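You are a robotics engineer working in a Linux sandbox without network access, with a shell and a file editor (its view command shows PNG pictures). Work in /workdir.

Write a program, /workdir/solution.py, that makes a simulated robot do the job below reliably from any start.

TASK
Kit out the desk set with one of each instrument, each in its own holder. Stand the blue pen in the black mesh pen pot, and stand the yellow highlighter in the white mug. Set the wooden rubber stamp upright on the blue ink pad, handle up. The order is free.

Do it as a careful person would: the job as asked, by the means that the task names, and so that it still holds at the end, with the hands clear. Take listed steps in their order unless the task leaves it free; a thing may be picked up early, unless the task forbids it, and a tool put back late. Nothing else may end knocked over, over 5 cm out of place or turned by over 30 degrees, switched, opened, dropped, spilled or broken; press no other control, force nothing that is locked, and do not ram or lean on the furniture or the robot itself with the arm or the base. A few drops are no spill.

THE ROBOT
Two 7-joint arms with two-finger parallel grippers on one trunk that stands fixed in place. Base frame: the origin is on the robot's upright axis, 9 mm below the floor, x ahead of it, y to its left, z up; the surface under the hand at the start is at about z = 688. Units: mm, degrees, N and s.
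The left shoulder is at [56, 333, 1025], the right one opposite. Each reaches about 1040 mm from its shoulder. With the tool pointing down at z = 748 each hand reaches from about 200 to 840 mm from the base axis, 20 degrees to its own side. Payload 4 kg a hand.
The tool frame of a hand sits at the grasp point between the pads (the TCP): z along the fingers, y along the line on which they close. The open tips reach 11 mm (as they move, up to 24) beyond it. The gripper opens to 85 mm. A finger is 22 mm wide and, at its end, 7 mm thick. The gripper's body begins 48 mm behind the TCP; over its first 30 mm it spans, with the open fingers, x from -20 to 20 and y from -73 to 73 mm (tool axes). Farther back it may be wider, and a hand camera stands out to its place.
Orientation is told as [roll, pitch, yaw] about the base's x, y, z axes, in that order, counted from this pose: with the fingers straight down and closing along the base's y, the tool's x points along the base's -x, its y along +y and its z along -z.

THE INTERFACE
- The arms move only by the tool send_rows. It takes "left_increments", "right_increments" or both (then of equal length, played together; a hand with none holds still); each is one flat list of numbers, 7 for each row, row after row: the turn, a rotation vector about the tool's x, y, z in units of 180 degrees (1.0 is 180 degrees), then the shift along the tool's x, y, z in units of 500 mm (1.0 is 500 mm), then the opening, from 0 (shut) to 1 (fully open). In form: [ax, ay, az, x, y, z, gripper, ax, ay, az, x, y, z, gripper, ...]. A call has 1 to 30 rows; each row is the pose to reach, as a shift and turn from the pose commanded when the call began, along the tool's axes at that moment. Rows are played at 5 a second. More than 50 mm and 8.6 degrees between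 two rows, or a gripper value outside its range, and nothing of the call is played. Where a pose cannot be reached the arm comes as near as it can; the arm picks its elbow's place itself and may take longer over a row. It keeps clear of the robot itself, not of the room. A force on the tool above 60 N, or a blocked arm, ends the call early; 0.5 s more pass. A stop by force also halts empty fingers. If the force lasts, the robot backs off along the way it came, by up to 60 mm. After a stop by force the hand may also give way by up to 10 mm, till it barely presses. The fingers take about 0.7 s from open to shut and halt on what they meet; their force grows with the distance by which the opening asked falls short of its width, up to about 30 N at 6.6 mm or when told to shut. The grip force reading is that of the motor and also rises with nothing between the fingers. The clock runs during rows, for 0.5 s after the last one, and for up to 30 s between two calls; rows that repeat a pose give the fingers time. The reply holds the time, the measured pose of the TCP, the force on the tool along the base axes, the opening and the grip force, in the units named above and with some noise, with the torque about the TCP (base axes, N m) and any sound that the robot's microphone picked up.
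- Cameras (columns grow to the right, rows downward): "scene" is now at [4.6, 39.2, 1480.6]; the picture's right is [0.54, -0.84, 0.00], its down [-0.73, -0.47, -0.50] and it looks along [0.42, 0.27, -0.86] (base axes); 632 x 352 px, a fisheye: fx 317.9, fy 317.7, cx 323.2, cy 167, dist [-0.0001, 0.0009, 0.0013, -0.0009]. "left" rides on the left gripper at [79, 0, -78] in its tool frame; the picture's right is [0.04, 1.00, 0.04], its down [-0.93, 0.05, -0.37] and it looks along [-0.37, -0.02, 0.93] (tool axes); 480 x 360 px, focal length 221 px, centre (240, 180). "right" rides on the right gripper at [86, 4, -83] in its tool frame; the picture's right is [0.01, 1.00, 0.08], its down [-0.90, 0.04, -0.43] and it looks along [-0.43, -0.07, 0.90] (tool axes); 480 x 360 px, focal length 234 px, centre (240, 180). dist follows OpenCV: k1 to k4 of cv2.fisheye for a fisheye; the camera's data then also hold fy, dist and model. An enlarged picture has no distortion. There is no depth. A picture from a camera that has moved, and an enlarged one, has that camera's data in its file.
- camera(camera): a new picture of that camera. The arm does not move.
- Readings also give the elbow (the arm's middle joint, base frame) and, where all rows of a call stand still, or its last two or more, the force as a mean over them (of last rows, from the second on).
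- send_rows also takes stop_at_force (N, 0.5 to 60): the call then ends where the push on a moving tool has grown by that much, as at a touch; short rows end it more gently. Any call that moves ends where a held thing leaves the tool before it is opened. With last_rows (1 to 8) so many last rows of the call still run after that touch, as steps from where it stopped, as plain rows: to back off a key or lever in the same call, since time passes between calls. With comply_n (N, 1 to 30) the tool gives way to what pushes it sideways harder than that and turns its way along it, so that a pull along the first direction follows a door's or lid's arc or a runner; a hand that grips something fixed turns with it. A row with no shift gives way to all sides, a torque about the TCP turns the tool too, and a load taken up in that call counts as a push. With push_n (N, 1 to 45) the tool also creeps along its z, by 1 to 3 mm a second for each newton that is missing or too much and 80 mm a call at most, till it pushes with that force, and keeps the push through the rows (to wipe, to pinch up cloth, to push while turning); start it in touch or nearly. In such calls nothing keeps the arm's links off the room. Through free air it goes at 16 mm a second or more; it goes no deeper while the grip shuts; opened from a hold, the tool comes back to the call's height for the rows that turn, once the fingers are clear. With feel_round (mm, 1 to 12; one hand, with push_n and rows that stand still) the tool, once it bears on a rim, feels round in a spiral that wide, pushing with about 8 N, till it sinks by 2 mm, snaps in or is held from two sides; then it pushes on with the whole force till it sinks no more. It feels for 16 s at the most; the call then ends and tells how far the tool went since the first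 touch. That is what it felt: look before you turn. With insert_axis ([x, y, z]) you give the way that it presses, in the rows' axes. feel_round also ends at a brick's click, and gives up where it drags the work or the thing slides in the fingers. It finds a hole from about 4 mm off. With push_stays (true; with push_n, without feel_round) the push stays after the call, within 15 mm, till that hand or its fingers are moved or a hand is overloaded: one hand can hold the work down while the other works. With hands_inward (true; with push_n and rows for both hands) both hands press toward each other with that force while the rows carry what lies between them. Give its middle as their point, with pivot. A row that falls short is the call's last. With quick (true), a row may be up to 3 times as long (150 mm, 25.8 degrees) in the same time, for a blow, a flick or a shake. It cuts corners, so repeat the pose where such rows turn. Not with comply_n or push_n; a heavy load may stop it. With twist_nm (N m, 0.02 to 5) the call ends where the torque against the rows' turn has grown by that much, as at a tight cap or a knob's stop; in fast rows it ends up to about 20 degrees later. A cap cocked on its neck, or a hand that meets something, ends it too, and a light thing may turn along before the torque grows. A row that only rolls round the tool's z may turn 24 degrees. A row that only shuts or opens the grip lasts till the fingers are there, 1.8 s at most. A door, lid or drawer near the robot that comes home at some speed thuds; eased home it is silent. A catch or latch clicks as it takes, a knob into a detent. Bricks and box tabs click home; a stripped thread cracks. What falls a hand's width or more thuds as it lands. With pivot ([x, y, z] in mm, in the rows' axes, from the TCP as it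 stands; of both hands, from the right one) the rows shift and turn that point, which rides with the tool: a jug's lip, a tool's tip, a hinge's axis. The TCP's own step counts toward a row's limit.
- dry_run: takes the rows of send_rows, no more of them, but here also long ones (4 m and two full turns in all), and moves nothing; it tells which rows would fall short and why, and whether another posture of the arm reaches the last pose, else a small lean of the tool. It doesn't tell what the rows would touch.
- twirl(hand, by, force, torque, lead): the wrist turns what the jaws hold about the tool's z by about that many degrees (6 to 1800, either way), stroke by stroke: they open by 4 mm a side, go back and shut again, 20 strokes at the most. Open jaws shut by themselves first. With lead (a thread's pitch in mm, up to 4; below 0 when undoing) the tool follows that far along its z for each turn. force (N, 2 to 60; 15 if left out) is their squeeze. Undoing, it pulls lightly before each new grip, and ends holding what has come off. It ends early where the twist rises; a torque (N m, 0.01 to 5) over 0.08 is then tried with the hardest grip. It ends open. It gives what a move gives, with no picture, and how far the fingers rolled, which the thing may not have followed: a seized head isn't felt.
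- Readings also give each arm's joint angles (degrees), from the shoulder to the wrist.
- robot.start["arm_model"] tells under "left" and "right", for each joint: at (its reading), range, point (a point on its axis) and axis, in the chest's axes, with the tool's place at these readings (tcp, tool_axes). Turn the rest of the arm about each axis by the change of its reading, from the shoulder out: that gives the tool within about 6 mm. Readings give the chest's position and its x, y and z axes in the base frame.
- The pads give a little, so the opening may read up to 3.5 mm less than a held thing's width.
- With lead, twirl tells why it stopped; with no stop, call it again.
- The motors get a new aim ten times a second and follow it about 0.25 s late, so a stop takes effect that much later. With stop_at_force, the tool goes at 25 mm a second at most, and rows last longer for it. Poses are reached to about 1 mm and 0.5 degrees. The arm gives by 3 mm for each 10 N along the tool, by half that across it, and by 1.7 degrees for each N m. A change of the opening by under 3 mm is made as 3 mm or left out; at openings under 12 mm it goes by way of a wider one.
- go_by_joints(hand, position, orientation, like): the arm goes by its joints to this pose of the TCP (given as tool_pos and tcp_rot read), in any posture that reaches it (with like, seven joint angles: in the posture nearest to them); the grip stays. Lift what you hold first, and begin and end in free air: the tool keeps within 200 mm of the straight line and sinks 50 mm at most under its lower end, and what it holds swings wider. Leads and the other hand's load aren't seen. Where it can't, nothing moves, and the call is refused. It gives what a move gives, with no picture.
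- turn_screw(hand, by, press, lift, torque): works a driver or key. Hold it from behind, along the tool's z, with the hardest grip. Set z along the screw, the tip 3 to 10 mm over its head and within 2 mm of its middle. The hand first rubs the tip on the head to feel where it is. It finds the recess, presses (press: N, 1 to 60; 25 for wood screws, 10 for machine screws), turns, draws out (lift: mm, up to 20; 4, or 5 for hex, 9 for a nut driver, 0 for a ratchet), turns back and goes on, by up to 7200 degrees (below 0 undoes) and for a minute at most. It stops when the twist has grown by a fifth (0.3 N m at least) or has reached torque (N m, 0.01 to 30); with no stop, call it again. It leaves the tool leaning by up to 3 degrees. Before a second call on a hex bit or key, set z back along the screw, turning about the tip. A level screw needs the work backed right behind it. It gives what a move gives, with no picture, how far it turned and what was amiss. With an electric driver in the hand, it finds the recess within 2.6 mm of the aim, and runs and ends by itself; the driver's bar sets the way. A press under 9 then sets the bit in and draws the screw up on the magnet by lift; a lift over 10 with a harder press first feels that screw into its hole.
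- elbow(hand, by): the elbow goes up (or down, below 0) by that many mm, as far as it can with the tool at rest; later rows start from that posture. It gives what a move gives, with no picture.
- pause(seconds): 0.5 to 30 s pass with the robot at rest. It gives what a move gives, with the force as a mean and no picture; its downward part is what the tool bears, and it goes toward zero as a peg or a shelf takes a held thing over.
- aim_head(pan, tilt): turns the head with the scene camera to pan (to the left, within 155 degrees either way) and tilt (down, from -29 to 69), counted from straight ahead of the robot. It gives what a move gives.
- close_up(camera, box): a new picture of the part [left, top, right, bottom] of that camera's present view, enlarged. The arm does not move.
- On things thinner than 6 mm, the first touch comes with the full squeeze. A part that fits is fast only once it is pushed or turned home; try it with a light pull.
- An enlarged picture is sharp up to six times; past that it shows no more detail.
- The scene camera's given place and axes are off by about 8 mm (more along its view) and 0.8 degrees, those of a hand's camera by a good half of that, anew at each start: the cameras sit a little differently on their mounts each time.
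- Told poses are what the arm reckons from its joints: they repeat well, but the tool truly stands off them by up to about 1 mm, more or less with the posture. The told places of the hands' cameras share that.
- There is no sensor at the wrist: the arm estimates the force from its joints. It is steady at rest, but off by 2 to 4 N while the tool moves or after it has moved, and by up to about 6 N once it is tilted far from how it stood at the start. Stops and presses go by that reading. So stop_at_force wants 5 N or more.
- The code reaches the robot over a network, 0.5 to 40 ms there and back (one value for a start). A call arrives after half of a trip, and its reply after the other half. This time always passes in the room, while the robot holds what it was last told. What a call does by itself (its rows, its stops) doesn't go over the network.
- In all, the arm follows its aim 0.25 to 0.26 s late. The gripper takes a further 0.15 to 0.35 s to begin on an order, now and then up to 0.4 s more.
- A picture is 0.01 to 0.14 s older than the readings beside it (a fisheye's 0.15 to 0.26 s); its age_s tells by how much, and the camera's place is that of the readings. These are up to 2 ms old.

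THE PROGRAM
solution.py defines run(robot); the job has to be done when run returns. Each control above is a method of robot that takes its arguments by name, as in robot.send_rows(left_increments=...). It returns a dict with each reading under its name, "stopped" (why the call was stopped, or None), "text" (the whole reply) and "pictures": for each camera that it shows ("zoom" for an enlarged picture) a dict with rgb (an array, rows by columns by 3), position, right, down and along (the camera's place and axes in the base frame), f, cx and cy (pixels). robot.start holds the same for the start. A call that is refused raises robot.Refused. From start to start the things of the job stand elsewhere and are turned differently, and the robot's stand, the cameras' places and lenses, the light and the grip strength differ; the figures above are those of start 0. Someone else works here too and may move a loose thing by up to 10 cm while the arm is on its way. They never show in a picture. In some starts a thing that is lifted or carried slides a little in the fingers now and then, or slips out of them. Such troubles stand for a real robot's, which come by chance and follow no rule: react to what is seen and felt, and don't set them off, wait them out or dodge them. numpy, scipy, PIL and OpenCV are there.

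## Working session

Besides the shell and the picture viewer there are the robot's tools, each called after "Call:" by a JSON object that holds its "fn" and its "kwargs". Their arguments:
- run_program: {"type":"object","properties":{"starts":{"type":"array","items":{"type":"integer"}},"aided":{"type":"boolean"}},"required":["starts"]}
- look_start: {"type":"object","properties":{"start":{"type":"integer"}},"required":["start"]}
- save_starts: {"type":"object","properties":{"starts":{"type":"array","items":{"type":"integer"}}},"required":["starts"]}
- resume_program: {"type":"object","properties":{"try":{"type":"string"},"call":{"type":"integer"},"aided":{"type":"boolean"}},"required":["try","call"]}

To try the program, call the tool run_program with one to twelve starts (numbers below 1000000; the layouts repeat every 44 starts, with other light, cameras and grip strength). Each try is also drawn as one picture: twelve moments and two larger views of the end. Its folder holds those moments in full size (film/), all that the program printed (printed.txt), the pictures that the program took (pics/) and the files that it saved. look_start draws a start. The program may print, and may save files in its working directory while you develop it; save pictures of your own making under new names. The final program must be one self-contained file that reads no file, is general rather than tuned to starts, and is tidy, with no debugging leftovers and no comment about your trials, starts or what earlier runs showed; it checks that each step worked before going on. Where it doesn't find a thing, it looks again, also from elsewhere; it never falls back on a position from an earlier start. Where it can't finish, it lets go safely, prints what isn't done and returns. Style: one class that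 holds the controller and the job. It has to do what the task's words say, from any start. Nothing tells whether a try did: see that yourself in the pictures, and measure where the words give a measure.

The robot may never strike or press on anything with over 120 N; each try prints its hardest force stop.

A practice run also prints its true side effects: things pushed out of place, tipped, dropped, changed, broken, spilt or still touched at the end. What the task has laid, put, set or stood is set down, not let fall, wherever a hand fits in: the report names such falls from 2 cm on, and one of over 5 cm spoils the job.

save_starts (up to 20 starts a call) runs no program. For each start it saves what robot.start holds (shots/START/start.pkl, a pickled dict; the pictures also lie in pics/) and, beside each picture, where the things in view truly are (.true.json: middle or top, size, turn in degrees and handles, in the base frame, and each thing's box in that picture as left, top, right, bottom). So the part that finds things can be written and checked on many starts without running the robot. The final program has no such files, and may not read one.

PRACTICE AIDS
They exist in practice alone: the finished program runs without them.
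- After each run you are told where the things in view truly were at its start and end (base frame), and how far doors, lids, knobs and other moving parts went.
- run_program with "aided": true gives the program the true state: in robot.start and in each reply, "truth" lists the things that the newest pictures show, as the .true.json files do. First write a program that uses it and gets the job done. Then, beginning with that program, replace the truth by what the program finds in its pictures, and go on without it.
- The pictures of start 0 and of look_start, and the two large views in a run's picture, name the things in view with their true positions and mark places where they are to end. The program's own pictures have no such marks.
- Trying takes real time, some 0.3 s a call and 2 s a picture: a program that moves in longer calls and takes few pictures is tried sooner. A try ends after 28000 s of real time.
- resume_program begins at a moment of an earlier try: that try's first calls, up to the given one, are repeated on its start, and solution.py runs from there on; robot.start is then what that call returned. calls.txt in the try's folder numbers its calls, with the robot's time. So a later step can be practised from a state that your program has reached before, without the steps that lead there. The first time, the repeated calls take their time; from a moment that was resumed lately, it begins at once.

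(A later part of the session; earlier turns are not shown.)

```bash
cd /workdir && cat src/a_head.py src/b_ctrl.py
```

```text
"""Kits out the desk set: pen into the pen pot, highlighter into the mug, stamp onto the ink pad.

The cameras first map the cabinet top. Each instrument is then taken with a grip that is planned
together with its placing, clear of all that was mapped. Pen and highlighter are taken near one end
with the hand slanted, so that slanting the hand the other way stands them up. Everything is set
down by touch, and each step is checked in the readings or in a picture. Units: mm, degrees, N.
"""
from collections import Counter
from itertools import combinations, product
from types import SimpleNamespace as Record

import cv2
import numpy as np
from scipy.optimize import least_squares, minimize
from scipy.sparse.csgraph import connected_components
from scipy.spatial import cKDTree
from scipy.spatial.distance import cdist
from scipy.spatial.transform import Rotation

PEN, HIGHLIGHTER, STAMP = "pen", "highlighter", "stamp"
POT, MUG, PAD, SPONGE = "pen pot", "mug", "ink pad", "sponge"
HOLDER = {STAMP: PAD, HIGHLIGHTER: MUG, PEN: POT}
SIDE = {"left": 1, "right": -1}
OTHER = {"left": "right", "right": "left"}

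UP = np.array([0.0, 0.0, 1.0])
FINGERS_DOWN = np.diag([-1.0, 1.0, -1.0])  # the tool's axes at roll, pitch and yaw 0
FULLY_OPEN = 85.0
CLEAR_SIGHT = np.array([-0.2, 0.0, 0.98])  # in the tool's axes: where its camera sees past the fingers
SURVEY_HEIGHT = 1190.0  # of the TCP, above all that stands on the cabinet

# Colours in the plane of log(R/G) and log(B/G), with the widest ring or label that interrupts them.
BLUE = Record(hue=124, tolerance=32, least=0.24, gap=5)
GREEN = Record(hue=-144, tolerance=25, least=0.3, gap=5)
YELLOW = Record(hue=-82, tolerance=20, least=0.33, gap=5)
WOOD_AND_RUBBER = Record(hue=-27, tolerance=49, least=0.22, gap=15)
COLOUR = {PEN: BLUE, PAD: BLUE, HIGHLIGHTER: YELLOW, STAMP: WOOD_AND_RUBBER, SPONGE: GREEN}
# Ranges of the length and the width of each thing's coloured patch, seen from above.
PATCH = {
    PAD: ((72, 125), (44, 76)),
    PEN: ((52, 110), (3, 19)),
    HIGHLIGHTER: ((80, 160), (9, 29)),
    STAMP: ((48, 125), (25, 85)),
    SPONGE: ((70, 135), (42, 95)),
}
# Along a rod, in lengths from its middle: the coloured part, where the fingers take either end,
# and the part without colour by which its ends are told apart.
ROD = {
    PEN: Record(radius=0.034, coloured=(-0.435, 0.137), holds=(-0.365, 0.315), mark=(0.17, 0.34)),
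    HIGHLIGHTER: Record(radius=0.067, coloured=(-0.435, 0.495), holds=(-0.39, 0.38),
                        mark=(0.13, 0.16)),
}
KNOB_HEIGHT, KNOB_RADIUS = 0.82, 0.2  # in heights of the stamp
CUP_SLENDERNESS = 2.445  # height over outer radius, of mug and pen pot alike
TRAY_WIDTH, TRAY_HEIGHT = 0.738, 0.188  # in lengths of the tray
TRAY_FLOOR, PAD_TOP = 3.7, 15.0  # above the cabinet top
CUP_FLOOR, CUP_WALL = {POT: 3.0, MUG: 6.0}, {POT: 2.5, MUG: 4.5}  # thicknesses

HOVER = 75.0  # how far above a grip, or a place to set down, the straight way begins
LEAST_ROOM = 3.0  # between the hand and anything mapped
TOUCH_FORCE = 6.0
GOOD_MATCH = 0.55  # overlap of a thing's drawn and seen outline from which it counts as found
CLEAR_RIM = 0.19  # the same for the contrast along a cup's rim


# ---------------------------------------------------------------- geometry

def unit(vector):
    return vector / np.linalg.norm(vector, axis=-1, keepdims=True)


def turn(axis, degrees):
    """Rotation matrices about one unit axis, for one angle or an array of them."""
    x, y, z = axis
    cross = np.array([[0, -z, y], [z, 0, -x], [-y, x, 0]])
    angle = np.radians(np.asarray(degrees, float))[..., None, None]
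    return np.eye(3) + np.sin(angle) * cross + (1 - np.cos(angle)) * (cross @ cross)


def heading(vector):
    return np.degrees(np.arctan2(vector[..., 1], vector[..., 0]))


def wrap(degrees):
    return (degrees + 180) % 360 - 180


def slanted(yaw, slant):
    """Tool axes with the camera towards yaw and the fingers swung that way from straight down."""
    return turn(UP, yaw) @ turn([0, 1, 0], -slant) @ np.diag([1.0, -1.0, -1.0])


def circle(radius, height=0.0, count=24):
    angle = np.linspace(0, 2 * np.pi, count, endpoint=False)
    return np.column_stack([radius * np.cos(angle), radius * np.sin(angle), np.full(count, height)])


def corners(xs, ys, zs):
    return np.array(list(product(xs, ys, zs)), float)


def hull(points):
    """Corners of the convex hull of 2D points, in order of rising angle."""
    return points[cv2.convexHull(points.astype(np.float32), returnPoints=False)[:, 0]]


def sides(polygon):
    """Outward normals and offsets of a convex polygon's sides."""
    edge = np.roll(polygon, -1, axis=0) - polygon
    real = np.linalg.norm(edge, axis=1) > 1e-3
    normal = unit(edge[real][:, ::-1] * [1, -1])
    return normal, np.sum(normal * polygon[real], axis=1)


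def prism(points, top, margin=0.0, wall=np.inf):
    """An obstacle: the hull of the points seen from above, grown by margin, up to the height top.

    With a wall thickness it is hollow.
    """
    grown = np.asarray(points)[:, None, :2] + circle(max(margin, 0.5), count=12)[:, :2]
    outline = cv2.approxPolyDP(hull(grown.reshape(-1, 2)).astype(np.float32), 0.3, True)[:, 0]
    normal, offset = sides(hull(outline.astype(float)))
    return Record(normal=normal, offset=offset, top=top, wall=wall, outline=outline)


def prism_distance(block, points):
    beside = block.normal @ points[..., :2].reshape(-1, 2).T - block.offset[:, None]
    beside = beside.max(axis=0).reshape(points.shape[:-1])
    beside = np.maximum(beside, -beside - block.wall)
    above = points[..., 2] - block.top
    outside = np.sqrt(np.maximum(beside, 0) ** 2 + np.maximum(above, 0) ** 2)
    return outside + np.minimum(np.maximum(beside, above), 0)


def level_grid(middle, yaw, half_x, half_y, step):
    """Points of a level, turned grid; its first index runs along the direction yaw."""
    axes = turn(UP, yaw)
    x = step * np.arange(-round(half_x / step), round(half_x / step) + 1)
    y = step * np.arange(-round(half_y / step), round(half_y / step) + 1)
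    return np.asarray(middle) + x[:, None, None] * axes[:, 0] + y[None, :, None] * axes[:, 1]


def changed(record, **fields):
    return Record(**{**vars(record), **fields})


def cheapest(options, failure=None):
    """The option with the least cost; an infinite cost means that it can't be done."""
    options = [option for option in options if np.isfinite(option.cost)]
    if not options:
        raise RuntimeError(failure)
    return min(options, key=lambda option: option.cost)


# ---------------------------------------------------------------- the things' shapes
# A thing has a place, axes and a size. A rod's place is its middle, its x runs to the writing end
# and its size is its length. The stamp's place is the middle of its rubber, its z runs to the knob
# and its size is its height. The ink pad's place is the middle of its blue face, its size its length.

def on_thing(thing, points):
    return thing.place + (np.asarray(points, float) * thing.size) @ thing.axes.T


def along_rod(rod, fractions):
    return rod.place + np.multiply.outer(np.asarray(fractions) * rod.size, rod.axes[:, 0])


def middle_of(thing):
    return on_thing(thing, [0, 0, 0.5]) if thing.name == STAMP else thing.place


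def grip_width(thing):
    return 2 * thing.size * (ROD[thing.name].radius if thing.name in ROD else KNOB_RADIUS)


def seen_from_tool(thing, tcp, tool):
    return changed(thing, place=tool.T @ (thing.place - tcp), axes=tool.T @ thing.axes)


def carried(held, tcp, tool):
    return changed(held, place=tcp + tool @ held.place, axes=tool @ held.axes)


def tool_poses(held, places, axes):
    """The poses of the tool that bring a thing, held in this way, to the places and axes."""
    tool = axes @ held.axes.T
    return places - tool @ held.place, tool


def rod_axes(direction):
    """Axes with x in this direction and y level."""
    return turn(UP, heading(direction)) @ turn([0, 1, 0], -np.degrees(np.arcsin(direction[2])))


def coloured_parts(name):
    """Convex point sets, in sizes of the thing, that make up its coloured outline."""
    if name == PAD:
        return [corners((-0.5, 0.5), (-0.32, 0.32), [0])]
    if name in ROD:
        rings = [circle(ROD[name].radius, end, 16) for end in ROD[name].coloured]
        return [np.vstack(rings)[:, [2, 0, 1]]]
    knob = ((0.095, 0.5), (0.17, 0.7), (0.198, 0.8), (0.195, 0.87), (0.145, 0.95), (0.02, 1.0))
    return [corners((-0.39, 0.39), (-0.195, 0.195), (0.02, 0.27)),
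            np.vstack([circle(0.11, 0.27, 12), circle(0.095, 0.55, 12)]),
            np.vstack([circle(radius, height, 16) for radius, height in knob])]


def thing_balls(thing):
    """Balls (x, y, z, radius) that fill a thing."""
    if thing.name in ROD:
        balls = [[x, 0, 0, ROD[thing.name].radius] for x in np.linspace(-0.45, 0.45, 11)]
    elif thing.name == PAD:
        balls = [[x, y, -0.06, 0.06] for x in (-0.44, -0.15, 0.15, 0.44) for y in (-0.26, 0, 0.26)]
    else:
        balls = [[x, y, 0.14, 0.14] for x in (-0.29, 0, 0.29) for y in (-0.09, 0.09)]
        balls += [[0, 0, 0.5, 0.12], [0, 0, KNOB_HEIGHT, KNOB_RADIUS]]
    balls = np.array(balls)
    return np.column_stack([on_thing(thing, balls[:, :3]), balls[:, 3] * thing.size])


def underside(thing):
    balls = thing_balls(thing)
    return (balls[:, 2] - balls[:, 3]).min()


def pushed(thing, point, shift):
    """About where a thing that lies on a table ends when one point of it is pushed along."""
    middle, inertia = middle_of(thing), thing.size ** 2 / 12
    lever = np.cross(point - middle, unit(shift))[2]
    share = inertia / (inertia + lever ** 2)
    spin = turn(UP, np.degrees(np.arctan(np.linalg.norm(shift) * share * lever / inertia)))
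    place = middle + spin @ (thing.place - middle) + share * shift
    return changed(thing, place=place, axes=spin @ thing.axes)


def thing_prisms(thing):
    if thing.name in ROD:
        radius = ROD[thing.name].radius * thing.size
        spine = along_rod(thing, np.linspace(-0.47, 0.47, 4))
        return [prism(spine[k:k + 2], spine[k:k + 2, 2].max() + radius, radius) for k in range(3)]
    parts = [on_thing(thing, part) for part in coloured_parts(STAMP)]
    return [prism(part, part[:, 2].max(), 1) for part in parts]


# ---------------------------------------------------------------- the arms

def read_arm(start, hand):
    """The arm's joints and the hand camera's mount, from the readings at the start."""
    model, picture = start["arm_model"][hand], start["pictures"][hand]
    chest, origin = np.array(start["chest axes"]).T, np.array(start["chest position"])
    tcp, tool = origin + chest @ model["tcp"], chest @ np.array(model["tool_axes"]).T
    return Record(at=np.array(model["at"]), range=np.array(model["range"]),
                  points=origin + np.array(model["point"]) @ chest.T,
                  axes=unit(np.array(model["axis"]) @ chest.T), tcp=tcp, tool=tool,
                  camera=tool.T @ (picture["position"] - tcp), sight=tool.T @ picture["along"])


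def forward(arm, joints):
    """For each posture: the TCP, the tool's axes, and a point and the axis of each joint."""
    joints = np.atleast_2d(joints)
    rotation, shift = np.tile(np.eye(3), (len(joints), 1, 1)), np.zeros((len(joints), 3))
    points, axes = [], []
    for k in range(7):
        points.append(rotation @ arm.points[k] + shift)
        axes.append(rotation @ arm.axes[k])
        rotation = rotation @ turn(arm.axes[k], joints[:, k] - arm.at[k])
        shift = points[-1] - rotation @ arm.points[k]
    return rotation @ arm.tcp + shift, rotation @ arm.tool, np.stack(points, 1), np.stack(axes, 1)


def refine_joints(arm, joints, places, axes=None):
    """Newton steps to the poses, the upper arm's twist kept; without axes, the wrist's joints too.

    Returns the joints and whether each pose was reached.
    """
    joints = np.array(joints, float, ndmin=2)
    free = [0, 1, 3] if axes is None else [0, 1, 3, 4, 5, 6]
    for _ in range(25):
        tcp, tool, points, joint_axes = forward(arm, joints)
        miss = (places - tcp) / 300
        rates = np.cross(joint_axes, tcp[:, None] - points) / 300
        if axes is not None:
            twist = Rotation.from_matrix(axes @ tool.transpose(0, 2, 1)).as_rotvec()
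            miss, rates = np.hstack([miss, twist]), np.concatenate([rates, joint_axes], axis=2)
        reached = np.linalg.norm(miss, axis=1) < 1e-3
        if reached.all():
            break
        rates = rates[:, free]
        normal = rates @ rates.transpose(0, 2, 1) + 1e-3 * np.eye(len(free))
        step = np.degrees(np.linalg.solve(normal, rates @ miss[..., None])[..., 0])
        joints[:, free] += step * 25 / np.maximum(np.abs(step).max(axis=1, keepdims=True), 25)
    return joints, reached


def elbow_up_guess(arm, places, axes, swivel, flip):
    """Joints that about reach the poses with the elbow up; flip (1 or -1) picks the wrist's branch."""
    upper, fore = np.linalg.norm(arm.points[[3, 5]] - arm.points[[1, 3]], axis=1)
    reach = places - axes[:, :, 2] * np.linalg.norm(arm.tcp - arm.points[5]) - arm.points[1]
    span = np.clip(np.linalg.norm(reach, axis=1), 150, upper + fore - 1)
    joints = np.zeros((len(places), 7))
    rise = np.arccos((upper ** 2 + span ** 2 - fore ** 2) / (2 * upper * span))
    joints[:, 1] = np.degrees(np.arccos(unit(reach)[:, 2]) - rise)
    joints[:, 2] = swivel
    joints[:, 3] = np.degrees(np.arccos((span ** 2 - upper ** 2 - fore ** 2) / (2 * upper * fore)))
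    wrist = forward(arm, joints)[2][:, 5]
    joints[:, 0] = wrap(heading(reach) - heading(wrist - arm.points[1])) * np.sign(arm.axes[0, 2])
    _, straight, _, joint_axes = forward(arm, joints)
    sense = np.sign((joint_axes[0, 4:] @ straight[0])[[0, 1, 2], [2, 1, 2]])
    rest, flip = straight.transpose(0, 2, 1) @ axes, flip * sense[1]
    joints[:, 4:] = sense * np.degrees(np.column_stack([
        np.arctan2(flip * rest[:, 1, 2], flip * rest[:, 0, 2]),
        flip * np.arccos(np.clip(rest[:, 2, 2], -1, 1)),
        np.arctan2(flip * rest[:, 2, 1], -flip * rest[:, 2, 0])]))
    return joints


def joint_room(arm, joints):
    return np.minimum(joints - arm.range[:, 0], arm.range[:, 1] - joints).min(axis=-1)


def finger_reach(gap):
    """How far the finger tips stand beyond the TCP; they swing on links of 57 mm."""
    return np.sqrt(57.1 ** 2 - 0.94 * (gap / 2 - 5.2) ** 2) - 33.1


def hand_balls(arm, gap):
    """Balls (x, y, z, radius) that fill the hand and the wrist, in the tool's frame."""
    half, tip = gap / 2, finger_reach(gap)
    finger = [[x, half + 3.5, tip - z, 3.5] for x in (-8, 0, 8) for z in (3, 9)]
    finger += [[x, half + y, tip - z, 7] for x in (-5, 5)
               for y, z in ((7, 13), (7, 22), (7, 31), (10, 25), (13, 37))]
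    outer = np.linspace([half + 23, tip - 49], [58 + 0.16 * half, 1.5 * tip - 103], 5)
    inner = np.linspace([half + 8, tip - 43], [13, -76], 5)
    finger += [[x, y, z, 9] for x in (-7, 7) for y, z in outer]
< truncated lines 335-525 >
...ift, twist, stretch, 0.4]
    free = spread > 0
    parts = coloured_parts(thing.name)
    views = [view for view in views if shows(view, thing_balls(thing)[:, :3]).mean() > 0.3]
    masks = [mask_near(view, thing, reach) for view in views]
    edges = []
    for view, mask in zip(views, masks):
        edge = np.vstack(outlines(mask) or [np.zeros((1, 2))])
        edge = edge[sample(cv2.erode(view.clear, disc(2), borderValue=0), edge) > 0.5]
        if len(edge) > 15:
            edges.append((view, edge[::len(edge) // 150 + 1]))
    if not edges:
        return changed(thing, match=0.0)

    def moved(steps):
        change = np.zeros(8)
        change[free] = steps * spread[free]
        rotation = Rotation.from_rotvec(frame @ change[3:6], degrees=True).as_matrix()
        place = pivot + rotation @ (thing.place - pivot) + frame @ change[:3]
        size = thing.size * np.exp(change[6])
        return changed(thing, place=place, axes=rotation @ thing.axes, size=size), change[7]

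    def misfit(steps, softness):
        guess, fringe = moved(steps)
        errors = []
        for view, edge in edges:
            borders = [sides(hull(project(view, on_thing(guess, part)))) for part in parts]
            outside = np.min([(edge @ normal.T - offset).max(1) for normal, offset in borders], 0)
            errors.append((outside + 0.5) / pixels_per_mm(view, pivot) - fringe)
        errors = np.concatenate(errors) / softness
        return np.r_[np.sign(errors) * np.sqrt(np.log1p(errors ** 2)), steps]

    steps = np.zeros(free.sum())
    for softness in (6.0, 1.2):
        steps = least_squares(lambda s: misfit(s - 10, softness), steps + 10, diff_step=2e-4,
                              x_scale="jac", ftol=1e-4, max_nfev=25).x - 10
    fitted = moved(steps)[0]
    matches = [overlap(view, fitted, mask) for view, mask in zip(views, masks)]
    return changed(fitted, match=float(np.mean(matches)))


def likeliest(guesses, views, reach):
    """The guesses at a thing's pose, all within reach of the first, sorted by how well they match."""
    masks = [mask_near(view, guesses[0], reach) for view in views]
    return sorted(guesses, key=lambda guess: -sum(map(overlap, views, [guess] * len(views), masks)))


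def turned_round(rod):
    """The rod with its ends swapped and its coloured part left where it is."""
    return changed(rod, place=along_rod(rod, sum(ROD[rod.name].coloured)),
                   axes=rod_axes(-rod.axes[:, 0]))


def mark_evidence(rod, views):
    """How well the pen's dark grip, or the highlighter's pale ring, shows where it should be."""
    spots = along_rod(rod, np.linspace(*ROD[rod.name].mark, 9))
    if rod.name == PEN:
        return -sum(np.median(sample(view.grey, project(view, spots))) for view in views)
    return -sum(sample(view.chroma, project(view, spots)).min() for view in views)


def level_picture(view, grid):
    """The view's log brightness on a level grid, and where that is really seen."""
    pixels = project(view, grid)
    seen = (sample(view.clear, pixels) > 0.99).astype(np.float32)
    return sample(view.grey, pixels), cv2.erode(seen, disc(5))


def line_evidence(views, points, normals, width, sign):
    """For each point: how clearly the views show a thin bright (sign 1) or dark line through it."""
    total, count = 0.0, 0.0
    for view in views:
        pixels = [project(view, points + k * width * normals) for k in (-1, 0, 1)]
        before, on, after = (sign * sample(view.grey, p) for p in pixels)
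        seen = (sample(view.clear, pixels[0]) > 0.99) & (sample(view.clear, pixels[2]) > 0.99)
        total = total + seen * (np.tanh((on - before) / 0.25) + np.tanh((on - after) / 0.25)) / 2
        count = count + seen
    return total / np.maximum(count, max(1, len(views) / 3))


def stereo_points(view, neighbours, heights):
    """Points of the room on which a view and both its neighbours agree, by sweeping level planes."""
    def detail(picture):
        small = cv2.resize(picture.grey, None, fx=0.5, fy=0.5, interpolation=cv2.INTER_AREA)
        return np.tanh((small - blur(small, 2)) / 0.15) * cv2.erode(picture.clear, disc(8))[::2, ::2]

    def window(image):
        return cv2.blur(image, (9, 9))

    own = detail(view)
    rows, columns = np.indices(own.shape)
    pixels = np.dstack([columns, rows]) * 2 + 0.5
    energy = window(own * own)
    others = [(other, detail(other)) for other in neighbours]
    scores = []
    for height in heights:
        points = onto_level(view, pixels, height)
        warped = [sample(image, project(other, points) / 2 - 0.25) for other, image in others]
        scores.append(np.min([2 * window(own * image) / (energy + window(image * image) + 0.015)
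                              for image in warped], axis=0))
    scores = np.array(scores)
    best = heights[scores.argmax(0)]
    rival = np.where(np.abs(heights[:, None, None] - best) > 40, scores, -1).max(0)
    good = (scores.max(0) > np.maximum(0.55, rival + 0.15)) & (np.abs(own) > 0.2)
    return onto_level(view, pixels[good], best[good][:, None])


class DeskKitter:
    """The controller and the job."""

    def __init__(self, robot):
        self.robot = robot
        self.readings = robot.start
        self.arms = {hand: read_arm(robot.start, hand) for hand in SIDE}
        self.opening = {hand: FULLY_OPEN for hand in SIDE}
        self.held = {hand: None for hand in SIDE}  # the held thing, in the tool's frame
        self.mount_error = {camera: np.zeros(6) for camera in (*SIDE, "scene")}
        self.top = Record(height=0.0)  # the cabinet top; once found, also its yaw, front and back
        self.things = {}
        self.obstacles = {"trunk": [prism(corners((-150, 125), (-450, 450), [0]), 695),
                                    prism(corners((-150, 0), (-50, 50), [0]), 1560),
                                    *(prism(arm.points[[1]], 1080, 60) for arm in self.arms.values())]}
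        self.astray = set(HOLDER)  # instruments that have to be looked for
        self.fallen = set()  # instruments that slipped and have not been set down since
        self.done = set()
        self.tried = Counter()  # how often each grip has been used
        self.random = np.random.default_rng(0)

    # ------------------------------------------------------------ readings

    def pose(self, hand):
        turned = Rotation.from_euler("xyz", self.readings[f"{hand}_tcp_rot"], degrees=True)
        return np.array(self.readings[f"{hand}_tool_pos"]), turned.as_matrix() @ FINGERS_DOWN

    def joints(self, hand):
        return np.array(self.readings[f"{hand}_joint angles"])

    def gap(self, hand):
        return float(np.clip(self.readings[f"{hand}_finger_gap"], 0, FULLY_OPEN))

    def body(self, hand):
        """Centres and radii of the balls that fill an arm as it stands."""
        arm = self.arms[hand]
        centres, radii = arm_balls(arm, self.joints(hand), hand_balls(arm, self.gap(hand)))
        return centres[0] + self.pose(hand)[0] - forward(arm, self.joints(hand))[0], radii

    # ------------------------------------------------------------ cameras

    def view_from(self, camera, picture):
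        """A picture as brightness and white-balanced colour, with what the robot hides marked."""
        smooth = blur(picture["rgb"], 0.8) + 5
        red, blue = (np.log(smooth[..., k] / smooth[..., 1]) for k in (0, 2))
        greyish = (np.abs(red) < 0.25) & (np.abs(blue + 0.07) < 0.3) & (smooth[..., 1] > 45)
        if greyish.any():
            red, blue = red - np.median(red[greyish]), blue - np.median(blue[greyish])
        view = Record(camera=camera, told_place=np.array(picture["position"], float),
                      told_axes=np.column_stack([picture[k] for k in ("right", "down", "along")]),
                      f=picture["f"], centre=np.array([picture["cx"], picture["cy"]]) - 0.5,
                      grey=np.log(smooth.mean(axis=2) + 10), chroma=np.hypot(red, blue),
                      hue=np.degrees(np.arctan2(blue, red)), clear=np.ones(red.shape, np.float32),
                      bodies=[self.body(hand) for hand in SIDE])
        self.locate_view(view)
        return view

    @staticmethod
    def corrected(view, error):
        twist = Rotation.from_rotvec(error[3:], degrees=True).as_matrix()
        return changed(view, place=view.told_place + view.told_axes @ error[:3],
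                       axes=view.told_axes @ twist)

    def locate_view(self, view):
        """Applies what is known of the camera's mount error to a view."""
        true = self.corrected(view, self.mount_error[view.camera])
        view.place, view.axes = true.place, true.axes
        view.clear[:] = 1
        for hand, (centres, radii) in zip(SIDE, view.bodies):
            radii = radii + (0 if hand == view.camera else 6)
            depth = (centres - view.place) @ view.axes[:, 2]
            ahead = depth > radii + 10
            for (x, y), radius in zip(project(view, centres[ahead]), (radii / depth)[ahead]):
                cv2.circle(view.clear, (round(x), round(y)), round(radius * view.f), 0, -1)

    def snap(self, hand):
        return self.view_from(hand, self.robot.camera(camera=hand)["pictures"][hand])

    def zoom(self, camera, point, radius):
        """A list with an enlarged view of the ball round a point; empty if that is out of sight."""
        picture = self.robot.start["pictures"][camera]
        if camera == "scene":
            sight = unit(point - picture["position"])
            tilt = np.clip(np.degrees(np.arcsin(-sight[2])), -25, 68)
            self.readings = self.robot.aim_head(pan=float(heading(sight)), tilt=float(tilt))
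            picture = self.robot.camera(camera=camera)["pictures"][camera]
        else:
            arm, (tcp, tool) = self.arms[camera], self.pose(camera)
            point = arm.tcp + arm.tool @ tool.T @ (point - tcp)
        local = np.array([picture[k] for k in ("right", "down", "along")]) @ (point - picture["position"])
        if local[2] < 30:
            return []
        size = np.array(picture["rgb"].shape[1::-1], float)
        middle = np.array([picture["cx"], picture["cy"]]) + picture["f"] * local[:2] / local[2]
        if np.any(middle < 0) or np.any(middle > size):
            return []
        half = np.clip(picture["f"] * radius / local[2], 32, size[1] / 2)
        half = half * np.array([1 if camera == "scene" else 4 / 3, 1])
        middle = np.clip(middle, half, size - half)
        box = np.clip(np.r_[middle - half, middle + half], 0, np.r_[size, size])
        reply = self.robot.close_up(camera=camera, box=box.tolist())
        return [self.view_from(camera, reply["pictures"]["zoom"])]

    def look(self, point, radius):
        """Enlarged views of a place by all cameras that have it in sight."""
        return [view for camera in self.mount_error for view in self.zoom(camera, point, radius)]

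    def finger_edges(self, hand, view):
        """Finds the edges of the open pads in a view: their points, pixels and pixel normals."""
        tcp, tool = self.pose(hand)
        half, tip = self.gap(hand) / 2, finger_reach(self.gap(hand))
        edges = [([-11, half, tip - 30], [-11, half, tip - 4]), ([-7, half, tip], [7, half, tip]),
                 ([10.2, half + 1, tip - 0.8], [10.2, half + 6, tip - 0.8])]
        points, normals = [], []
        for side, ends in product((-1, 1), edges):
            line = tcp + (np.linspace(*ends, 10) * [1, side, 1]) @ tool.T
            first, last = project(view, line[[0, -1]])
            normal = unit((last - first)[::-1] * [1, -1])
            inside = project(view, tcp + tool @ [0, side * (half + 3), tip - 18])
            points.append(line)
            normals.append(np.tile(normal * np.sign(normal @ (first - inside)), (10, 1)))
        points, normals = np.vstack(points), np.vstack(normals)

        def contrast(pixels, width):
            grey = blur(view.grey, width / 1.5)
            return sample(grey, pixels + width * normals) - sample(grey, pixels - width * normals)

        shift = np.zeros(3)
        for span, step, width in ((14, 1.0, 3.0), (1.5, 0.25, 1.5)):
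            steps = np.arange(-span, span + step / 2, step)
            shifts = shift + corners(steps, steps, 1.4 * steps) @ view.axes.T
            score = np.tanh(contrast(project(view, points + shifts[:, None]), width) / 0.3)
            shift = shifts[score.mean(axis=1).argmax()]
        pixels = project(view, points + shift)
        offsets = np.arange(-4, 4.1, 0.25)
        profile = contrast(pixels + offsets[:, None, None] * normals, 1.5)
        sharp = profile.max(axis=0) > 0.08
        pixels = pixels + offsets[profile.argmax(axis=0), None] * normals
        return Record(view=view, points=points[sharp], pixels=pixels[sharp], normals=normals[sharp])

    def calibrate(self, fingers, spot):
        """Finds the cameras' mount errors together with the ink pad's rectangle.

        Each hand camera must see its own fingers where they are, and all cameras the same pad.
        """
        cameras = list(self.mount_error)
        spread = np.concatenate([np.array([4, 4, 6, 0.4, 0.4, 0.4]) * (1 if c in SIDE else 2)
                                 for c in cameras])
        rims = []
        for view, line in spot.sightings:
            closed = np.vstack([line, line[:1]])
            run = np.r_[0, np.cumsum(np.linalg.norm(np.diff(closed, axis=0), axis=1))]
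            even = np.linspace(0, run[-1], 48, endpoint=False)
            rims.append((view, np.column_stack([np.interp(even, run, c) for c in closed.T])))

        def misfit(values):
            errors = dict(zip(cameras, (values[6:] * spread).reshape(-1, 6)))
            place, yaw, half = values[:3], values[3], values[4:6]
            terms = []
            for edges in fingers:
                view = self.corrected(edges.view, errors[edges.view.camera])
                off = np.sum((project(view, edges.points) - edges.pixels) * edges.normals, axis=1)
                terms.append(off / view.f * 250)
            for view, rim in rims:
                view = self.corrected(view, errors[view.camera])
                flat = ((onto_level(view, rim, place[2]) - place) @ turn(UP, yaw))[:, :2]
                off = (np.abs(flat) - half).max(axis=1)
                terms.append((off - 0.9 * off.mean()) / (1 + 1 / pixels_per_mm(view, place)))
            terms = np.concatenate(terms)
            return np.r_[np.sign(terms) * np.sqrt(np.log1p(terms ** 2)), values[6:]]

        known = np.concatenate([self.mount_error[c] for c in cameras]) / spread
        first = np.r_[spot.place, spot.yaw, spot.length / 2, spot.width / 2, known]
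        values = least_squares(misfit, first, x_scale="jac", ftol=1e-5, max_nfev=60).x
        self.mount_error = dict(zip(cameras, (values[6:] * spread).reshape(-1, 6)))
        self.things[PAD] = Record(name=PAD, place=values[:3], axes=turn(UP, values[3]),
                                  size=2 * values[4])
```

```bash
cd /workdir && sed -n 330,530p src/a_head.py
```

```text
    finger += [[x, half + y, tip - z, 7] for x in (-5, 5)
               for y, z in ((7, 13), (7, 22), (7, 31), (10, 25), (13, 37))]
    outer = np.linspace([half + 23, tip - 49], [58 + 0.16 * half, 1.5 * tip - 103], 5)
    inner = np.linspace([half + 8, tip - 43], [13, -76], 5)
    finger += [[x, y, z, 9] for x in (-7, 7) for y, z in outer]
    finger += [[x, y, z, 8] for x in (-11, 11) for y, z in inner]
    finger += [[0, 13, -65, 18], [0, 30, -82, 20], [57, 10, -153, 22], [57, 28, -153, 22]]
    finger = np.array(finger)
    wrist = [[0, 0, -z, 42] for z in (122, 150, 180, 210)] + [[0, 0, -z, 48] for z in (245, 280)]
    camera = arm.camera - 18 * arm.sight
    fittings = [[-43, 0, -102, 24], [*camera, 24], [*(camera + [38, 0, -125]) / 2, 12]]
    return np.vstack([finger, finger * [1, -1, 1, 1], wrist, fittings])


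def arm_balls(arm, joints, tool_balls):
    """Centres (for each posture) and radii of the balls of the tool, the forearm and the upper arm."""
    tcp, tool, points, _ = forward(arm, joints)
    fore = np.linspace(points[:, 5], points[:, 3], 8, axis=1)
    upper = np.linspace(points[:, 3], points[:, 1], 9, axis=1)[:, 1:5]
    centres = tcp[:, None] + tool_balls[:, :3] @ tool.transpose(0, 2, 1)
    return np.concatenate([centres, fore, upper], axis=1), np.r_[tool_balls[:, 3], [54.0] * 12]


# ---------------------------------------------------------------- pictures

def project(view, points):
    local = (np.asarray(points, float) - view.place) @ view.axes
    return view.centre + view.f * local[..., :2] / np.maximum(local[..., 2:], 1.0)


def rays(view, pixels):
    flat = (np.asarray(pixels, float) - view.centre) / view.f
    return unit(flat @ view.axes[:, :2].T + view.axes[:, 2])


def onto_level(view, pixels, height):
    ray = rays(view, pixels)
    return view.place + ray * (height - view.place[2]) / np.minimum(ray[..., 2:], -0.05)


def pixels_per_mm(view, point):
    return view.f / max((point - view.place) @ view.axes[:, 2], 40.0)


def sample(image, pixels):
    """The image's values at an array of pixel positions; 0 outside the image."""
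    pixels = np.clip(pixels, -9999, 9999).astype(np.float32)
    table = pixels.reshape(-1, pixels.shape[-2], 2)
    values = cv2.remap(np.asarray(image, np.float32), table, None, cv2.INTER_LINEAR)
    return values.reshape(pixels.shape[:-1])


def shows(view, points):
    """Whether each point is in the picture and not behind the robot."""
    return sample(view.clear, project(view, np.atleast_2d(points))) > 0.99


def disc(radius):
    return cv2.getStructuringElement(cv2.MORPH_ELLIPSE, (2 * int(round(radius)) + 1,) * 2)


def blur(image, sigma):
    return cv2.GaussianBlur(np.asarray(image, np.float32), (0, 0), sigma)


def colour_strength(view, colour):
    return view.chroma * (np.abs(wrap(view.hue - colour.hue)) < colour.tolerance)


def distance_from(mask):
    return cv2.distanceTransform((mask == 0).astype(np.uint8), cv2.DIST_L2, 5)


def colour_mask(view, colour, scale, level=None):
    """The pixels of a colour, with its gaps closed; scale is in pixels per mm."""
    mask = (colour_strength(view, colour) > (level or colour.least)).astype(np.uint8)
    bridge = max(scale * colour.gap / 2, 1)
    return (distance_from(distance_from(cv2.medianBlur(mask, 3)) > bridge) > bridge).astype(np.uint8)


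def outlines(mask, least=12):
    found, _ = cv2.findContours(mask, cv2.RETR_EXTERNAL, cv2.CHAIN_APPROX_NONE)
    return [line[:, 0].astype(float) for line in found if len(line) >= least]


def patches(view, name, height):
    """Outlines of the patches of a thing's colour that lie wholly in sight.

    Pieces that nearly touch count as one patch, since rings divide the rods' colour.
    """
    scale = view.f / max(view.place[2] - height, 150)
    mask = colour_mask(view, COLOUR[name], 0.7 * scale)
    count, group = cv2.connectedComponents(cv2.dilate(mask, disc(1 + 3 * scale)))
    pieces = [[] for _ in range(count)]
    for line in outlines(mask, 6):
        pieces[group[int(line[0, 1]), int(line[0, 0])]].append(line)
    inner = cv2.erode(view.clear, disc(2), borderValue=0)
    lines = [np.vstack(piece) for piece in pieces if piece]
    lines = [hull(line) for line in lines if len(line) > 20 and sample(inner, line).min() > 0.5]
    return [line for line in lines if cv2.contourArea(line.astype(np.float32)) > 15]


def centroid(polygon):
    moments = cv2.moments(polygon.astype(np.float32))
    return np.array([moments["m10"], moments["m01"]]) / moments["m00"]


def bounding_box(points):
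    """Length, width and yaw of the smallest rectangle round the points, seen from above."""
    _, (first, second), yaw = cv2.minAreaRect(points[:, :2].astype(np.float32))
    return (first, second, yaw) if first >= second else (second, first, yaw + 90)


def meeting_point(origins, directions):
    across = np.eye(3) - directions[:, :, None] * directions[:, None, :]
    return np.linalg.solve(across.sum(0), np.einsum("nij,nj->i", across, origins))


def triangulate(name, views, lowest, highest, slack):
    """Places where several views agree on a patch that looks like the thing, the best first."""
    seen = [(view, line) for view in views for line in patches(view, name, lowest)]
    if len(seen) < 2:
        return []
    origins = np.array([view.place for view, _ in seen])
    directions = np.array([rays(view, centroid(line)) for view, line in seen])
    (shortest, longest), (narrowest, widest) = PATCH[name]
    found = []
    for pair in map(list, combinations(range(len(seen)), 2)):
        if directions[pair[0]] @ directions[pair[1]] > 0.99:
            continue
        if any(set(pair) <= spot.support for spot in found):
            continue
        place = meeting_point(origins[pair], directions[pair])
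        miss = np.linalg.norm(np.cross(place - origins, directions), axis=1)
        if miss[pair].max() > slack or not lowest < place[2] < highest:
            continue
        boxes = {k: bounding_box(onto_level(*seen[k], place[2]))
                 for k in np.flatnonzero(miss < 2 * slack)}
        fits = [k for k, (length, width, _) in boxes.items()
                if shortest < length < longest and narrowest < width < widest]
        if set(pair) <= set(fits):
            steepest = min(fits, key=lambda k: directions[k, 2])
            length, width, yaw = boxes[steepest]
            found.append(Record(place=meeting_point(origins[fits], directions[fits]), yaw=yaw,
                                length=length, width=width, support=set(fits),
                                sightings=[seen[k] for k in fits]))
    return sorted(found, key=lambda spot: -len(spot.support))


def covered_by(view, parts):
    """The pixels that convex sets of points cover."""
    mask = np.zeros(view.grey.shape, np.uint8)
    for part in parts:
        polygon = hull(np.clip(project(view, part), -4000, 4000))
        cv2.fillConvexPoly(mask, np.round(polygon * 8).astype(np.int32), 1, shift=3)
    return mask


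def over_rim(view, cup):
    """The view of a cup's inside: what the near wall hides is marked as hidden."""
    mouth = circle(cup.radius, cup.rim) + cup.place * [1, 1, 0]
    whole = np.vstack([mouth, cup.place + circle(cup.radius)])
    return changed(view, clear=view.clear * (covered_by(view, [whole]) <= covered_by(view, [mouth])))


def silhouette(view, thing):
    return covered_by(view, [on_thing(thing, part) for part in coloured_parts(thing.name)])


def mask_near(view, thing, reach):
    """The patches of the thing's colour that come within reach (mm) of where it is expected."""
    scale, colour = pixels_per_mm(view, middle_of(thing)), COLOUR[thing.name]
    distance = distance_from(silhouette(view, thing)) / scale
    strength = colour_strength(view, colour)[distance < reach]
    strength = strength[strength > colour.least]
    if strength.size < 40 * scale ** 2:
        return np.zeros(view.grey.shape, np.uint8)
    level = max(0.5 * np.median(strength), 0.7 * colour.least)
    mask = colour_mask(view, colour, scale, level) * (distance < 2 * reach + 10)
    _, group = cv2.connectedComponents(mask)
    return mask * np.isin(group, group[distance < reach])


def overlap(view, thing, mask):
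    drawn, clear = silhouette(view, thing), view.clear > 0.5
    return np.sum((drawn & mask)[clear]) / max(np.sum((drawn | mask)[clear]), 1)


def fit_outline(thing, views, shift, twist, stretch=0.0, frame=np.eye(3), pivot=None, reach=10):
    """Moves a thing until its outline matches its colour's outline in the views.

    shift, twist (about pivot) and stretch tell how far it may be off, along the axes of frame.
    Returns the thing with the quality of the match, from 0 to 1.
    """
    pivot = middle_of(thing) if pivot is None else pivot
    spread = np.r_[shift, twist, stretch, 0.4]
    free = spread > 0
    parts = coloured_parts(thing.name)
    views = [view for view in views if shows(view, thing_balls(thing)[:, :3]).mean() > 0.3]
    masks = [mask_near(view, thing, reach) for view in views]
    edges = []
```

```bash
cd /workdir && cat src/d_move.py src/e_survey.py
```

```text
    # ------------------------------------------------------------ moving

    def clearance(self, centres, radii, skip=()):
        """The least distance of each set of balls from the mapped obstacles, those in skip apart."""
        return np.min([(prism_distance(block, centres) - radii).min(axis=-1)
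                       for name, blocks in self.obstacles.items() if name not in skip
                       for block in blocks], axis=0)

    def arm_clearance(self, hand, joints, tool_balls):
        """The least distance of each posture from the mapped obstacles and from the other arm."""
        centres, radii = arm_balls(self.arms[hand], joints, tool_balls)
        others, sizes = self.body(OTHER[hand])
        apart = (cdist(centres.reshape(-1, 3), others) - sizes).min(axis=1).reshape(len(centres), -1)
        return np.minimum(self.clearance(centres, radii), (apart - radii).min(axis=1) - 15)

    def hand_clearance(self, hand, places, axes, opening, skip):
        """The least distance of the hand from obstacles at each pose; only its tips may meet the top."""
        balls = hand_balls(self.arms[hand], opening)
        centres = places[:, None] + balls[:, :3] @ axes.transpose(0, 2, 1)
        height = (centres[..., 2] - balls[:, 3] - self.top.height)[:, balls[:, 2] < -15]
        return np.minimum(self.clearance(centres, balls[:, 3], ("cabinet", *skip)), height.min(axis=1))

    def rate(self, hand, places, axes, near, opening=FULLY_OPEN, rise=0.0, skip=()):
        """Rates coming straight down by rise onto each pose, starting from the joints near.

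        Returns the costs, infinite where it can't be done, and the joints at the top of the way.
        """
        arm = self.arms[hand]
        room = np.min([self.hand_clearance(hand, places + lift * UP, axes, opening, skip)
                       for lift in {0, 0.2 * rise, 0.5 * rise, rise}], axis=0)
        costs, postures = np.full(len(places), np.inf), np.zeros((len(places), 7))
        index = np.flatnonzero(room > LEAST_ROOM)
        if not len(index):
            return costs, postures
        places, axes, near = places[index], axes[index], np.broadcast_to(near, postures.shape)[index]
        wrist = np.array([[0, 0, -190, 42], [0, 0, -250, 48]])
        for swivel, flip in product((0, 22, -22), (1, -1)):
            guess = elbow_up_guess(arm, places, axes, swivel, flip)
            low, reached = refine_joints(arm, guess, places, axes)
            low = wrap(low)
            high, risen = refine_joints(arm, low, places + rise * UP, axes)
            play = np.min([np.minimum(joint_room(arm, q) - 4, q[:, 3] - 15) for q in (low, high)], 0)
            space = np.min([self.arm_clearance(hand, q, wrist) - 12 for q in (low, high)], 0)
            bend = np.maximum(np.minimum(flip * low[:, 5], flip * high[:, 5]), 1)
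            cost = 100 / room[index] + 30 / play + 60 / space + 40 / bend
            cost += np.abs(high - near).sum(axis=1) / 100 + abs(swivel) / 20
            better = reached & risen & (play > 0) & (space > 0) & (cost < costs[index])
            costs[index[better]], postures[index[better]] = cost[better], high[better]
        return costs, postures

    def exposure(self, hand, path):
        """How badly a slip on a path would end: worse from high up, by the edge, over the tray."""
        tcp, tool, _, _ = forward(self.arms[hand], path)
        load = tcp + tool @ middle_of(self.held[hand])
        harm = (load[:, 2] - self.top.height + 3 * np.maximum(130 - self.from_front(load), 0)
                + 80 * self.in_tray(load, -20))
        steps = np.linalg.norm(np.gradient(np.hstack([load, 2 * path]), axis=0), axis=1)
        return harm @ steps / 300

    def rate_way(self, hand, ends, line, balls):
        """A way between two postures with the TCP's stops at the points of line, and its costs."""
        arm = self.arms[hand]
        stops, reached = refine_joints(arm, np.linspace(*ends, len(line)), line)
        sound = reached & (joint_room(arm, stops) > 3) & (np.abs(stops[:, 5]) > 10)
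        stops = np.vstack([ends[0], stops[sound], ends[1]])
        legs = np.abs(np.diff(stops, axis=0)).max(axis=1)
        path = np.vstack([np.linspace(stops[k], stops[k + 1], 2 + int(leg / 4))
                          for k, leg in enumerate(legs)])
        room = self.arm_clearance(hand, path, balls)
        wanted = np.min(room[[0, -1]] - 3 + np.abs(path[:, None] - ends).max(axis=2) / 2, axis=1)
        risk = 20000 * max((1 / np.maximum(room, 1) - 1 / np.clip(wanted, 1, 40)).max(), 0)
        if room.min() < min(8, room[0] - 2, room[-1] - 2):
            risk = np.inf
        effort = legs.sum() + 5 * np.maximum(legs - 50, 0).sum()
        if self.held[hand]:
            effort += self.exposure(hand, path)
        return Record(line=line, stops=stops[1:][legs > 0.3], risk=risk, cost=risk + effort)

    def route(self, hand, goal):
        """Postures that lead to the goal: straight if there is room, else higher and further in.

        With a load, the stops are then shifted about by trial to keep it low and over the cabinet.
        """
        arm, ends, held = self.arms[hand], np.array([self.joints(hand), goal]), self.held[hand]
        balls = hand_balls(arm, self.gap(hand))
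        balls = np.vstack([balls, thing_balls(held)]) if held else balls
        here, there = forward(arm, ends)[0]
        legs = max(np.ptp(ends, axis=0).max() / 45, np.linalg.norm(there - here) / 200)
        ways = []
        for pull, lift in sorted(product((0, 0.4, 0.9), (0, 50, 100, 160, 230, 310, 400)),
                                 key=lambda detour: 400 * detour[0] + detour[1]):
            line = np.linspace(here, there, int(max(legs, 3 * pull)) + 2)
            line[:, 2] = np.maximum(line[:, 2], line[:, 2].min() + lift)
            line[1:-1, :2] += pull * ([380, 150 * SIDE[hand]] - line[1:-1, :2])
            ways.append(self.rate_way(hand, ends, line, balls))
            if ways[-1].risk == 0:
                break
        best = cheapest(ways, "there is no clear way for the arm")
        for k in range(70 * len(best.line) if held else 0):
            line = best.line.copy()
            line[k % len(line)] += self.random.normal([0, 0, -25], 30)
            best = cheapest([best, self.rate_way(hand, ends, line, balls)])
        return best.stops

    def travel(self, hand, goal):
        for joints in self.route(hand, goal):
            (tcp,), (tool,), _, _ = forward(self.arms[hand], joints)
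            angles = Rotation.from_matrix(tool @ FINGERS_DOWN).as_euler("xyz", degrees=True)
            self.readings = self.robot.go_by_joints(hand=hand, position=tcp.tolist(),
                                                    orientation=angles.tolist(), like=joints.tolist())
            self.check_grip(hand)
            if self.readings["stopped"]:
                raise RuntimeError(self.readings["stopped"])

    def go_to(self, hand, place, axes):
        """Travels to a pose, if it is in reach; returns whether it was."""
        costs, postures = self.rate(hand, np.array([place], float), axes[None], np.zeros(7))
        if np.isfinite(costs[0]):
            self.travel(hand, postures[0])
        return np.isfinite(costs[0])

    def glide(self, hand, place, axes=None, step=15.0, **options):
        """Moves the tool straight, by step mm a row; returns why it was stopped, if it was."""
        tcp, tool = self.pose(hand)
        shift = tool.T @ (place - tcp)
        twist = Rotation.from_matrix(tool.T @ (tool if axes is None else axes)).as_rotvec(degrees=True)
        count = min(int(max(np.linalg.norm(shift) / step, np.linalg.norm(twist) / 4)) + 1, 29)
        shares = np.minimum(np.arange(1, count + 2) / count, 1)
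        rows = np.outer(shares, np.r_[twist / 180, shift / 500, 0])
        rows[:, 6] = self.opening[hand] / FULLY_OPEN
        self.readings = self.robot.send_rows(**{f"{hand}_increments": rows.ravel().tolist()}, **options)
        self.check_grip(hand)
        return self.readings["stopped"]

    def rise(self, hand, by):
        self.glide(hand, self.pose(hand)[0] + by * UP, step=10)

    def descend(self, hand, place, beyond):
        """Lowers the tool until it touches, or is beyond place; returns its height above place.

        A touch well above place counts only when it is felt twice.
        """
        earlier = np.inf
        for _ in range(8):
            far = self.pose(hand)[0][2] - place[2] > 25
            goal = place + (14 if far else -beyond) * UP
            touched = self.glide(hand, goal, step=4 if far else 1.3, stop_at_force=TOUCH_FORCE)
            height = self.pose(hand)[0][2] - place[2]
            if height < 4 or (touched and height > earlier - 2):
                break
            if touched:
                earlier = height
                self.rise(hand, 4)
        return height

    def set_fingers(self, hand, opening):
        self.opening[hand] = float(opening)
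        row = [0.0] * 6 + [self.opening[hand] / FULLY_OPEN]
        self.readings = self.robot.send_rows(**{f"{hand}_increments": row * 4})

    def check_grip(self, hand):
        held = self.held[hand]
        if held and self.gap(hand) < 0.35 * grip_width(held):
            self.things[held.name] = carried(held, *self.pose(hand))
            self.held[hand] = None
            self.fallen.add(held.name)
            raise RuntimeError(f"the {held.name} has slipped from the fingers")

    def withdraw(self, hand):
        """Takes a hand high up to its own side, from where its camera watches the holders."""
        side, middle = SIDE[hand], self.things[PAD].place + [-30, 80, 60]
        ways = product(corners((300, 380, 460), [500 * side], [SURVEY_HEIGHT + 30]),
                       [slanted(-side * yaw, slant) for yaw in (0, 20, 40, 60) for slant in (25, 35, 45, 55)])
        places, axes = map(np.array, zip(*ways))
        costs, postures = self.rate(hand, places, axes, np.zeros(7))
        costs -= 30 * np.sum(unit(middle - places - axes @ self.arms[hand].camera) * (axes @ CLEAR_SIGHT), 1)
        if np.isinf(costs.min()):
            raise RuntimeError("there is no place for the hand to rest")
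        self.travel(hand, postures[costs.argmin()])
        if self.held[hand] is None and self.opening[hand] < FULLY_OPEN:
            self.set_fingers(hand, FULLY_OPEN)

    # ------------------------------------------------------------ looking round

    def vantages(self, point):
        """Takes the hands in turn to places where they look down on a point, and yields them there."""
        axes = np.array([slanted(*way) for way in product(range(-120, 121, 20), (12, 27, 42))])
        directions, taken = axes @ CLEAR_SIGHT, []
        for hand in sorted(SIDE, key=lambda hand: -SIDE[hand] * point[1]):
            places = point - axes @ (self.arms[hand].camera + 380 * CLEAR_SIGHT)
            for _ in range(2):
                costs, postures = self.rate(hand, places, axes, self.joints(hand))
                costs += 20 * directions[:, 2]
                for direction in taken:
                    costs[directions @ direction > 0.97] = np.inf
                if np.isinf(costs.min()):
                    break
                taken.append(directions[costs.argmin()])
                self.travel(hand, postures[costs.argmin()])
                yield hand
            self.withdraw(hand)

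    def sweep(self, hand):
        """Takes a hand along its half of the cabinet; returns its plain and its enlarged views."""
        top, plain, enlarged = self.top, [], []
        ahead = turn(UP, top.yaw)[:, 0]
        for k, y in enumerate(SIDE[hand] * np.arange(150, 791, 80)):
            middle = np.array([((top.front + top.back) / 2 - y * ahead[1]) / ahead[0], y, top.height])
            x = np.clip(middle[0] - 150, 330, 500)
            slant = 17 + np.degrees(np.arctan2(middle[0] - x - 50, SURVEY_HEIGHT + 100 - top.height))
            if not self.go_to(hand, [x + 25 * (-1) ** k, y, SURVEY_HEIGHT], slanted(0, slant)):
                continue
            plain.append(self.snap(hand))
            for offset in (-85, 85):
                enlarged += self.zoom(hand, middle + [offset, -80 * SIDE[hand], 0], 175)
        return plain, enlarged

    def first_sight_of_pad(self):
        """Raises the hands and looks, from several places if need be, until the ink pad is seen."""
        views = [self.snap(hand) for hand in SIDE]
        for hand in SIDE:
            x, y, _ = self.pose(hand)[0]
            self.glide(hand, np.array([min(x, 400), y, SURVEY_HEIGHT]), step=35)
        for y, slant in ((150, 25), (220, 42), (300, 12), (400, 28), (520, 28)):
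            for hand in sorted(SIDE, key=lambda hand: SIDE[hand] * self.pose(hand)[0][1]):
                self.go_to(hand, [400, y * SIDE[hand], SURVEY_HEIGHT], slanted(0, slant))
            views += [self.snap(hand) for hand in SIDE]
            for spot in triangulate(PAD, views, 500, 1000, 12):
                return spot, views
        raise RuntimeError("the ink pad is nowhere to be seen")

    def survey(self):
        """Calibrates the cameras and maps the cabinet top with all that is on it."""
        fingers = []
        for hand in SIDE:
            tcp, tool = self.pose(hand)
            fingers += [self.finger_edges(hand, view) for view in self.zoom(hand, tcp + 5 * tool[:, 2], 52)]
        spot, wide_views = self.first_sight_of_pad()
        pad_views, tray_views, tiles, scans = self.look(spot.place, 85), [], [], []

        def adjust():
            height = spot.place[2]
            spots = triangulate(PAD, pad_views, height - 60, height + 60, 12)
            self.calibrate(fingers, spots[0] if spots else spot)
            for view in wide_views + pad_views + tray_views + tiles:
                self.locate_view(view)
            self.find_top(wide_views)

        adjust()
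        for hand in SIDE:
            plain, enlarged = self.sweep(hand)
            scans.append(plain)
            wide_views += plain
            tiles += enlarged
            self.withdraw(hand)
            pad_views += self.zoom(hand, self.things[PAD].place, 75)
        adjust()
        self.find_clutter(scans)
        for offset in ([-30, 70, 40], [-70, 150, 40], [-30, -70, 40]):
            middle = self.things[PAD].place + offset
            for hand in self.vantages(middle):
                pad_views += self.zoom(hand, self.things[PAD].place, 70)
                tray_views += self.zoom(hand, middle, 200)
            adjust()
            if self.find_holders(tray_views):
                break
        else:
            raise RuntimeError("the mug or the pen pot is nowhere to be seen")
        for name in HOLDER:
            thing = self.find_loose(name, tiles + tray_views)
            if thing:
                self.note(thing)

    def find_holders(self, views):
        """Maps the tray with the pad and the cups; returns whether both cups were clearly seen."""
        self.find_tray(views)
        self.note_pad(self.things[PAD])
        tray = self.things["tray"]
        for name in (MUG, POT):
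            cup = self.find_cup(name, views, tray.place, 0.5 * tray.size)
            if name == MUG:
                cup.handle = self.find_handle(cup, views)
            self.note_cup(cup)
        return min(self.things[MUG].match, self.things[POT].match) > CLEAR_RIM

    def searches(self, name, glance):
        """Yields sets of views: of where an instrument was last, of the tray, and of the whole top.

        With glance, the first set is taken from where the hands are.
        """
        points = [np.array([*thing.place[:2], self.top.height + 20])
                  for thing in (self.things.get(name), self.things["tray"]) if thing]
        if glance:
            yield self.look(points[0], 200)
        for point in points:
            yield [view for hand in self.vantages(point) for view in self.zoom(hand, point, 180)]
        views = []
        for hand in SIDE:
            views += sum(self.sweep(hand), [])
            self.withdraw(hand)
        yield views

    def search(self, name, glance=False):
        """Looks for an instrument, wherever it may have got to."""
        self.obstacles.pop(name, None)
        for views in self.searches(name, glance):
            if self.seen_in_place(name, views):
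                return
            thing = name in ROD and self.find_in_holder(name, MUG if name == PEN else POT, views)
            thing = thing or self.find_loose(name, views)
            if thing:
                self.note(thing)
                return
        raise RuntimeError(f"the {name} is nowhere to be seen")
```

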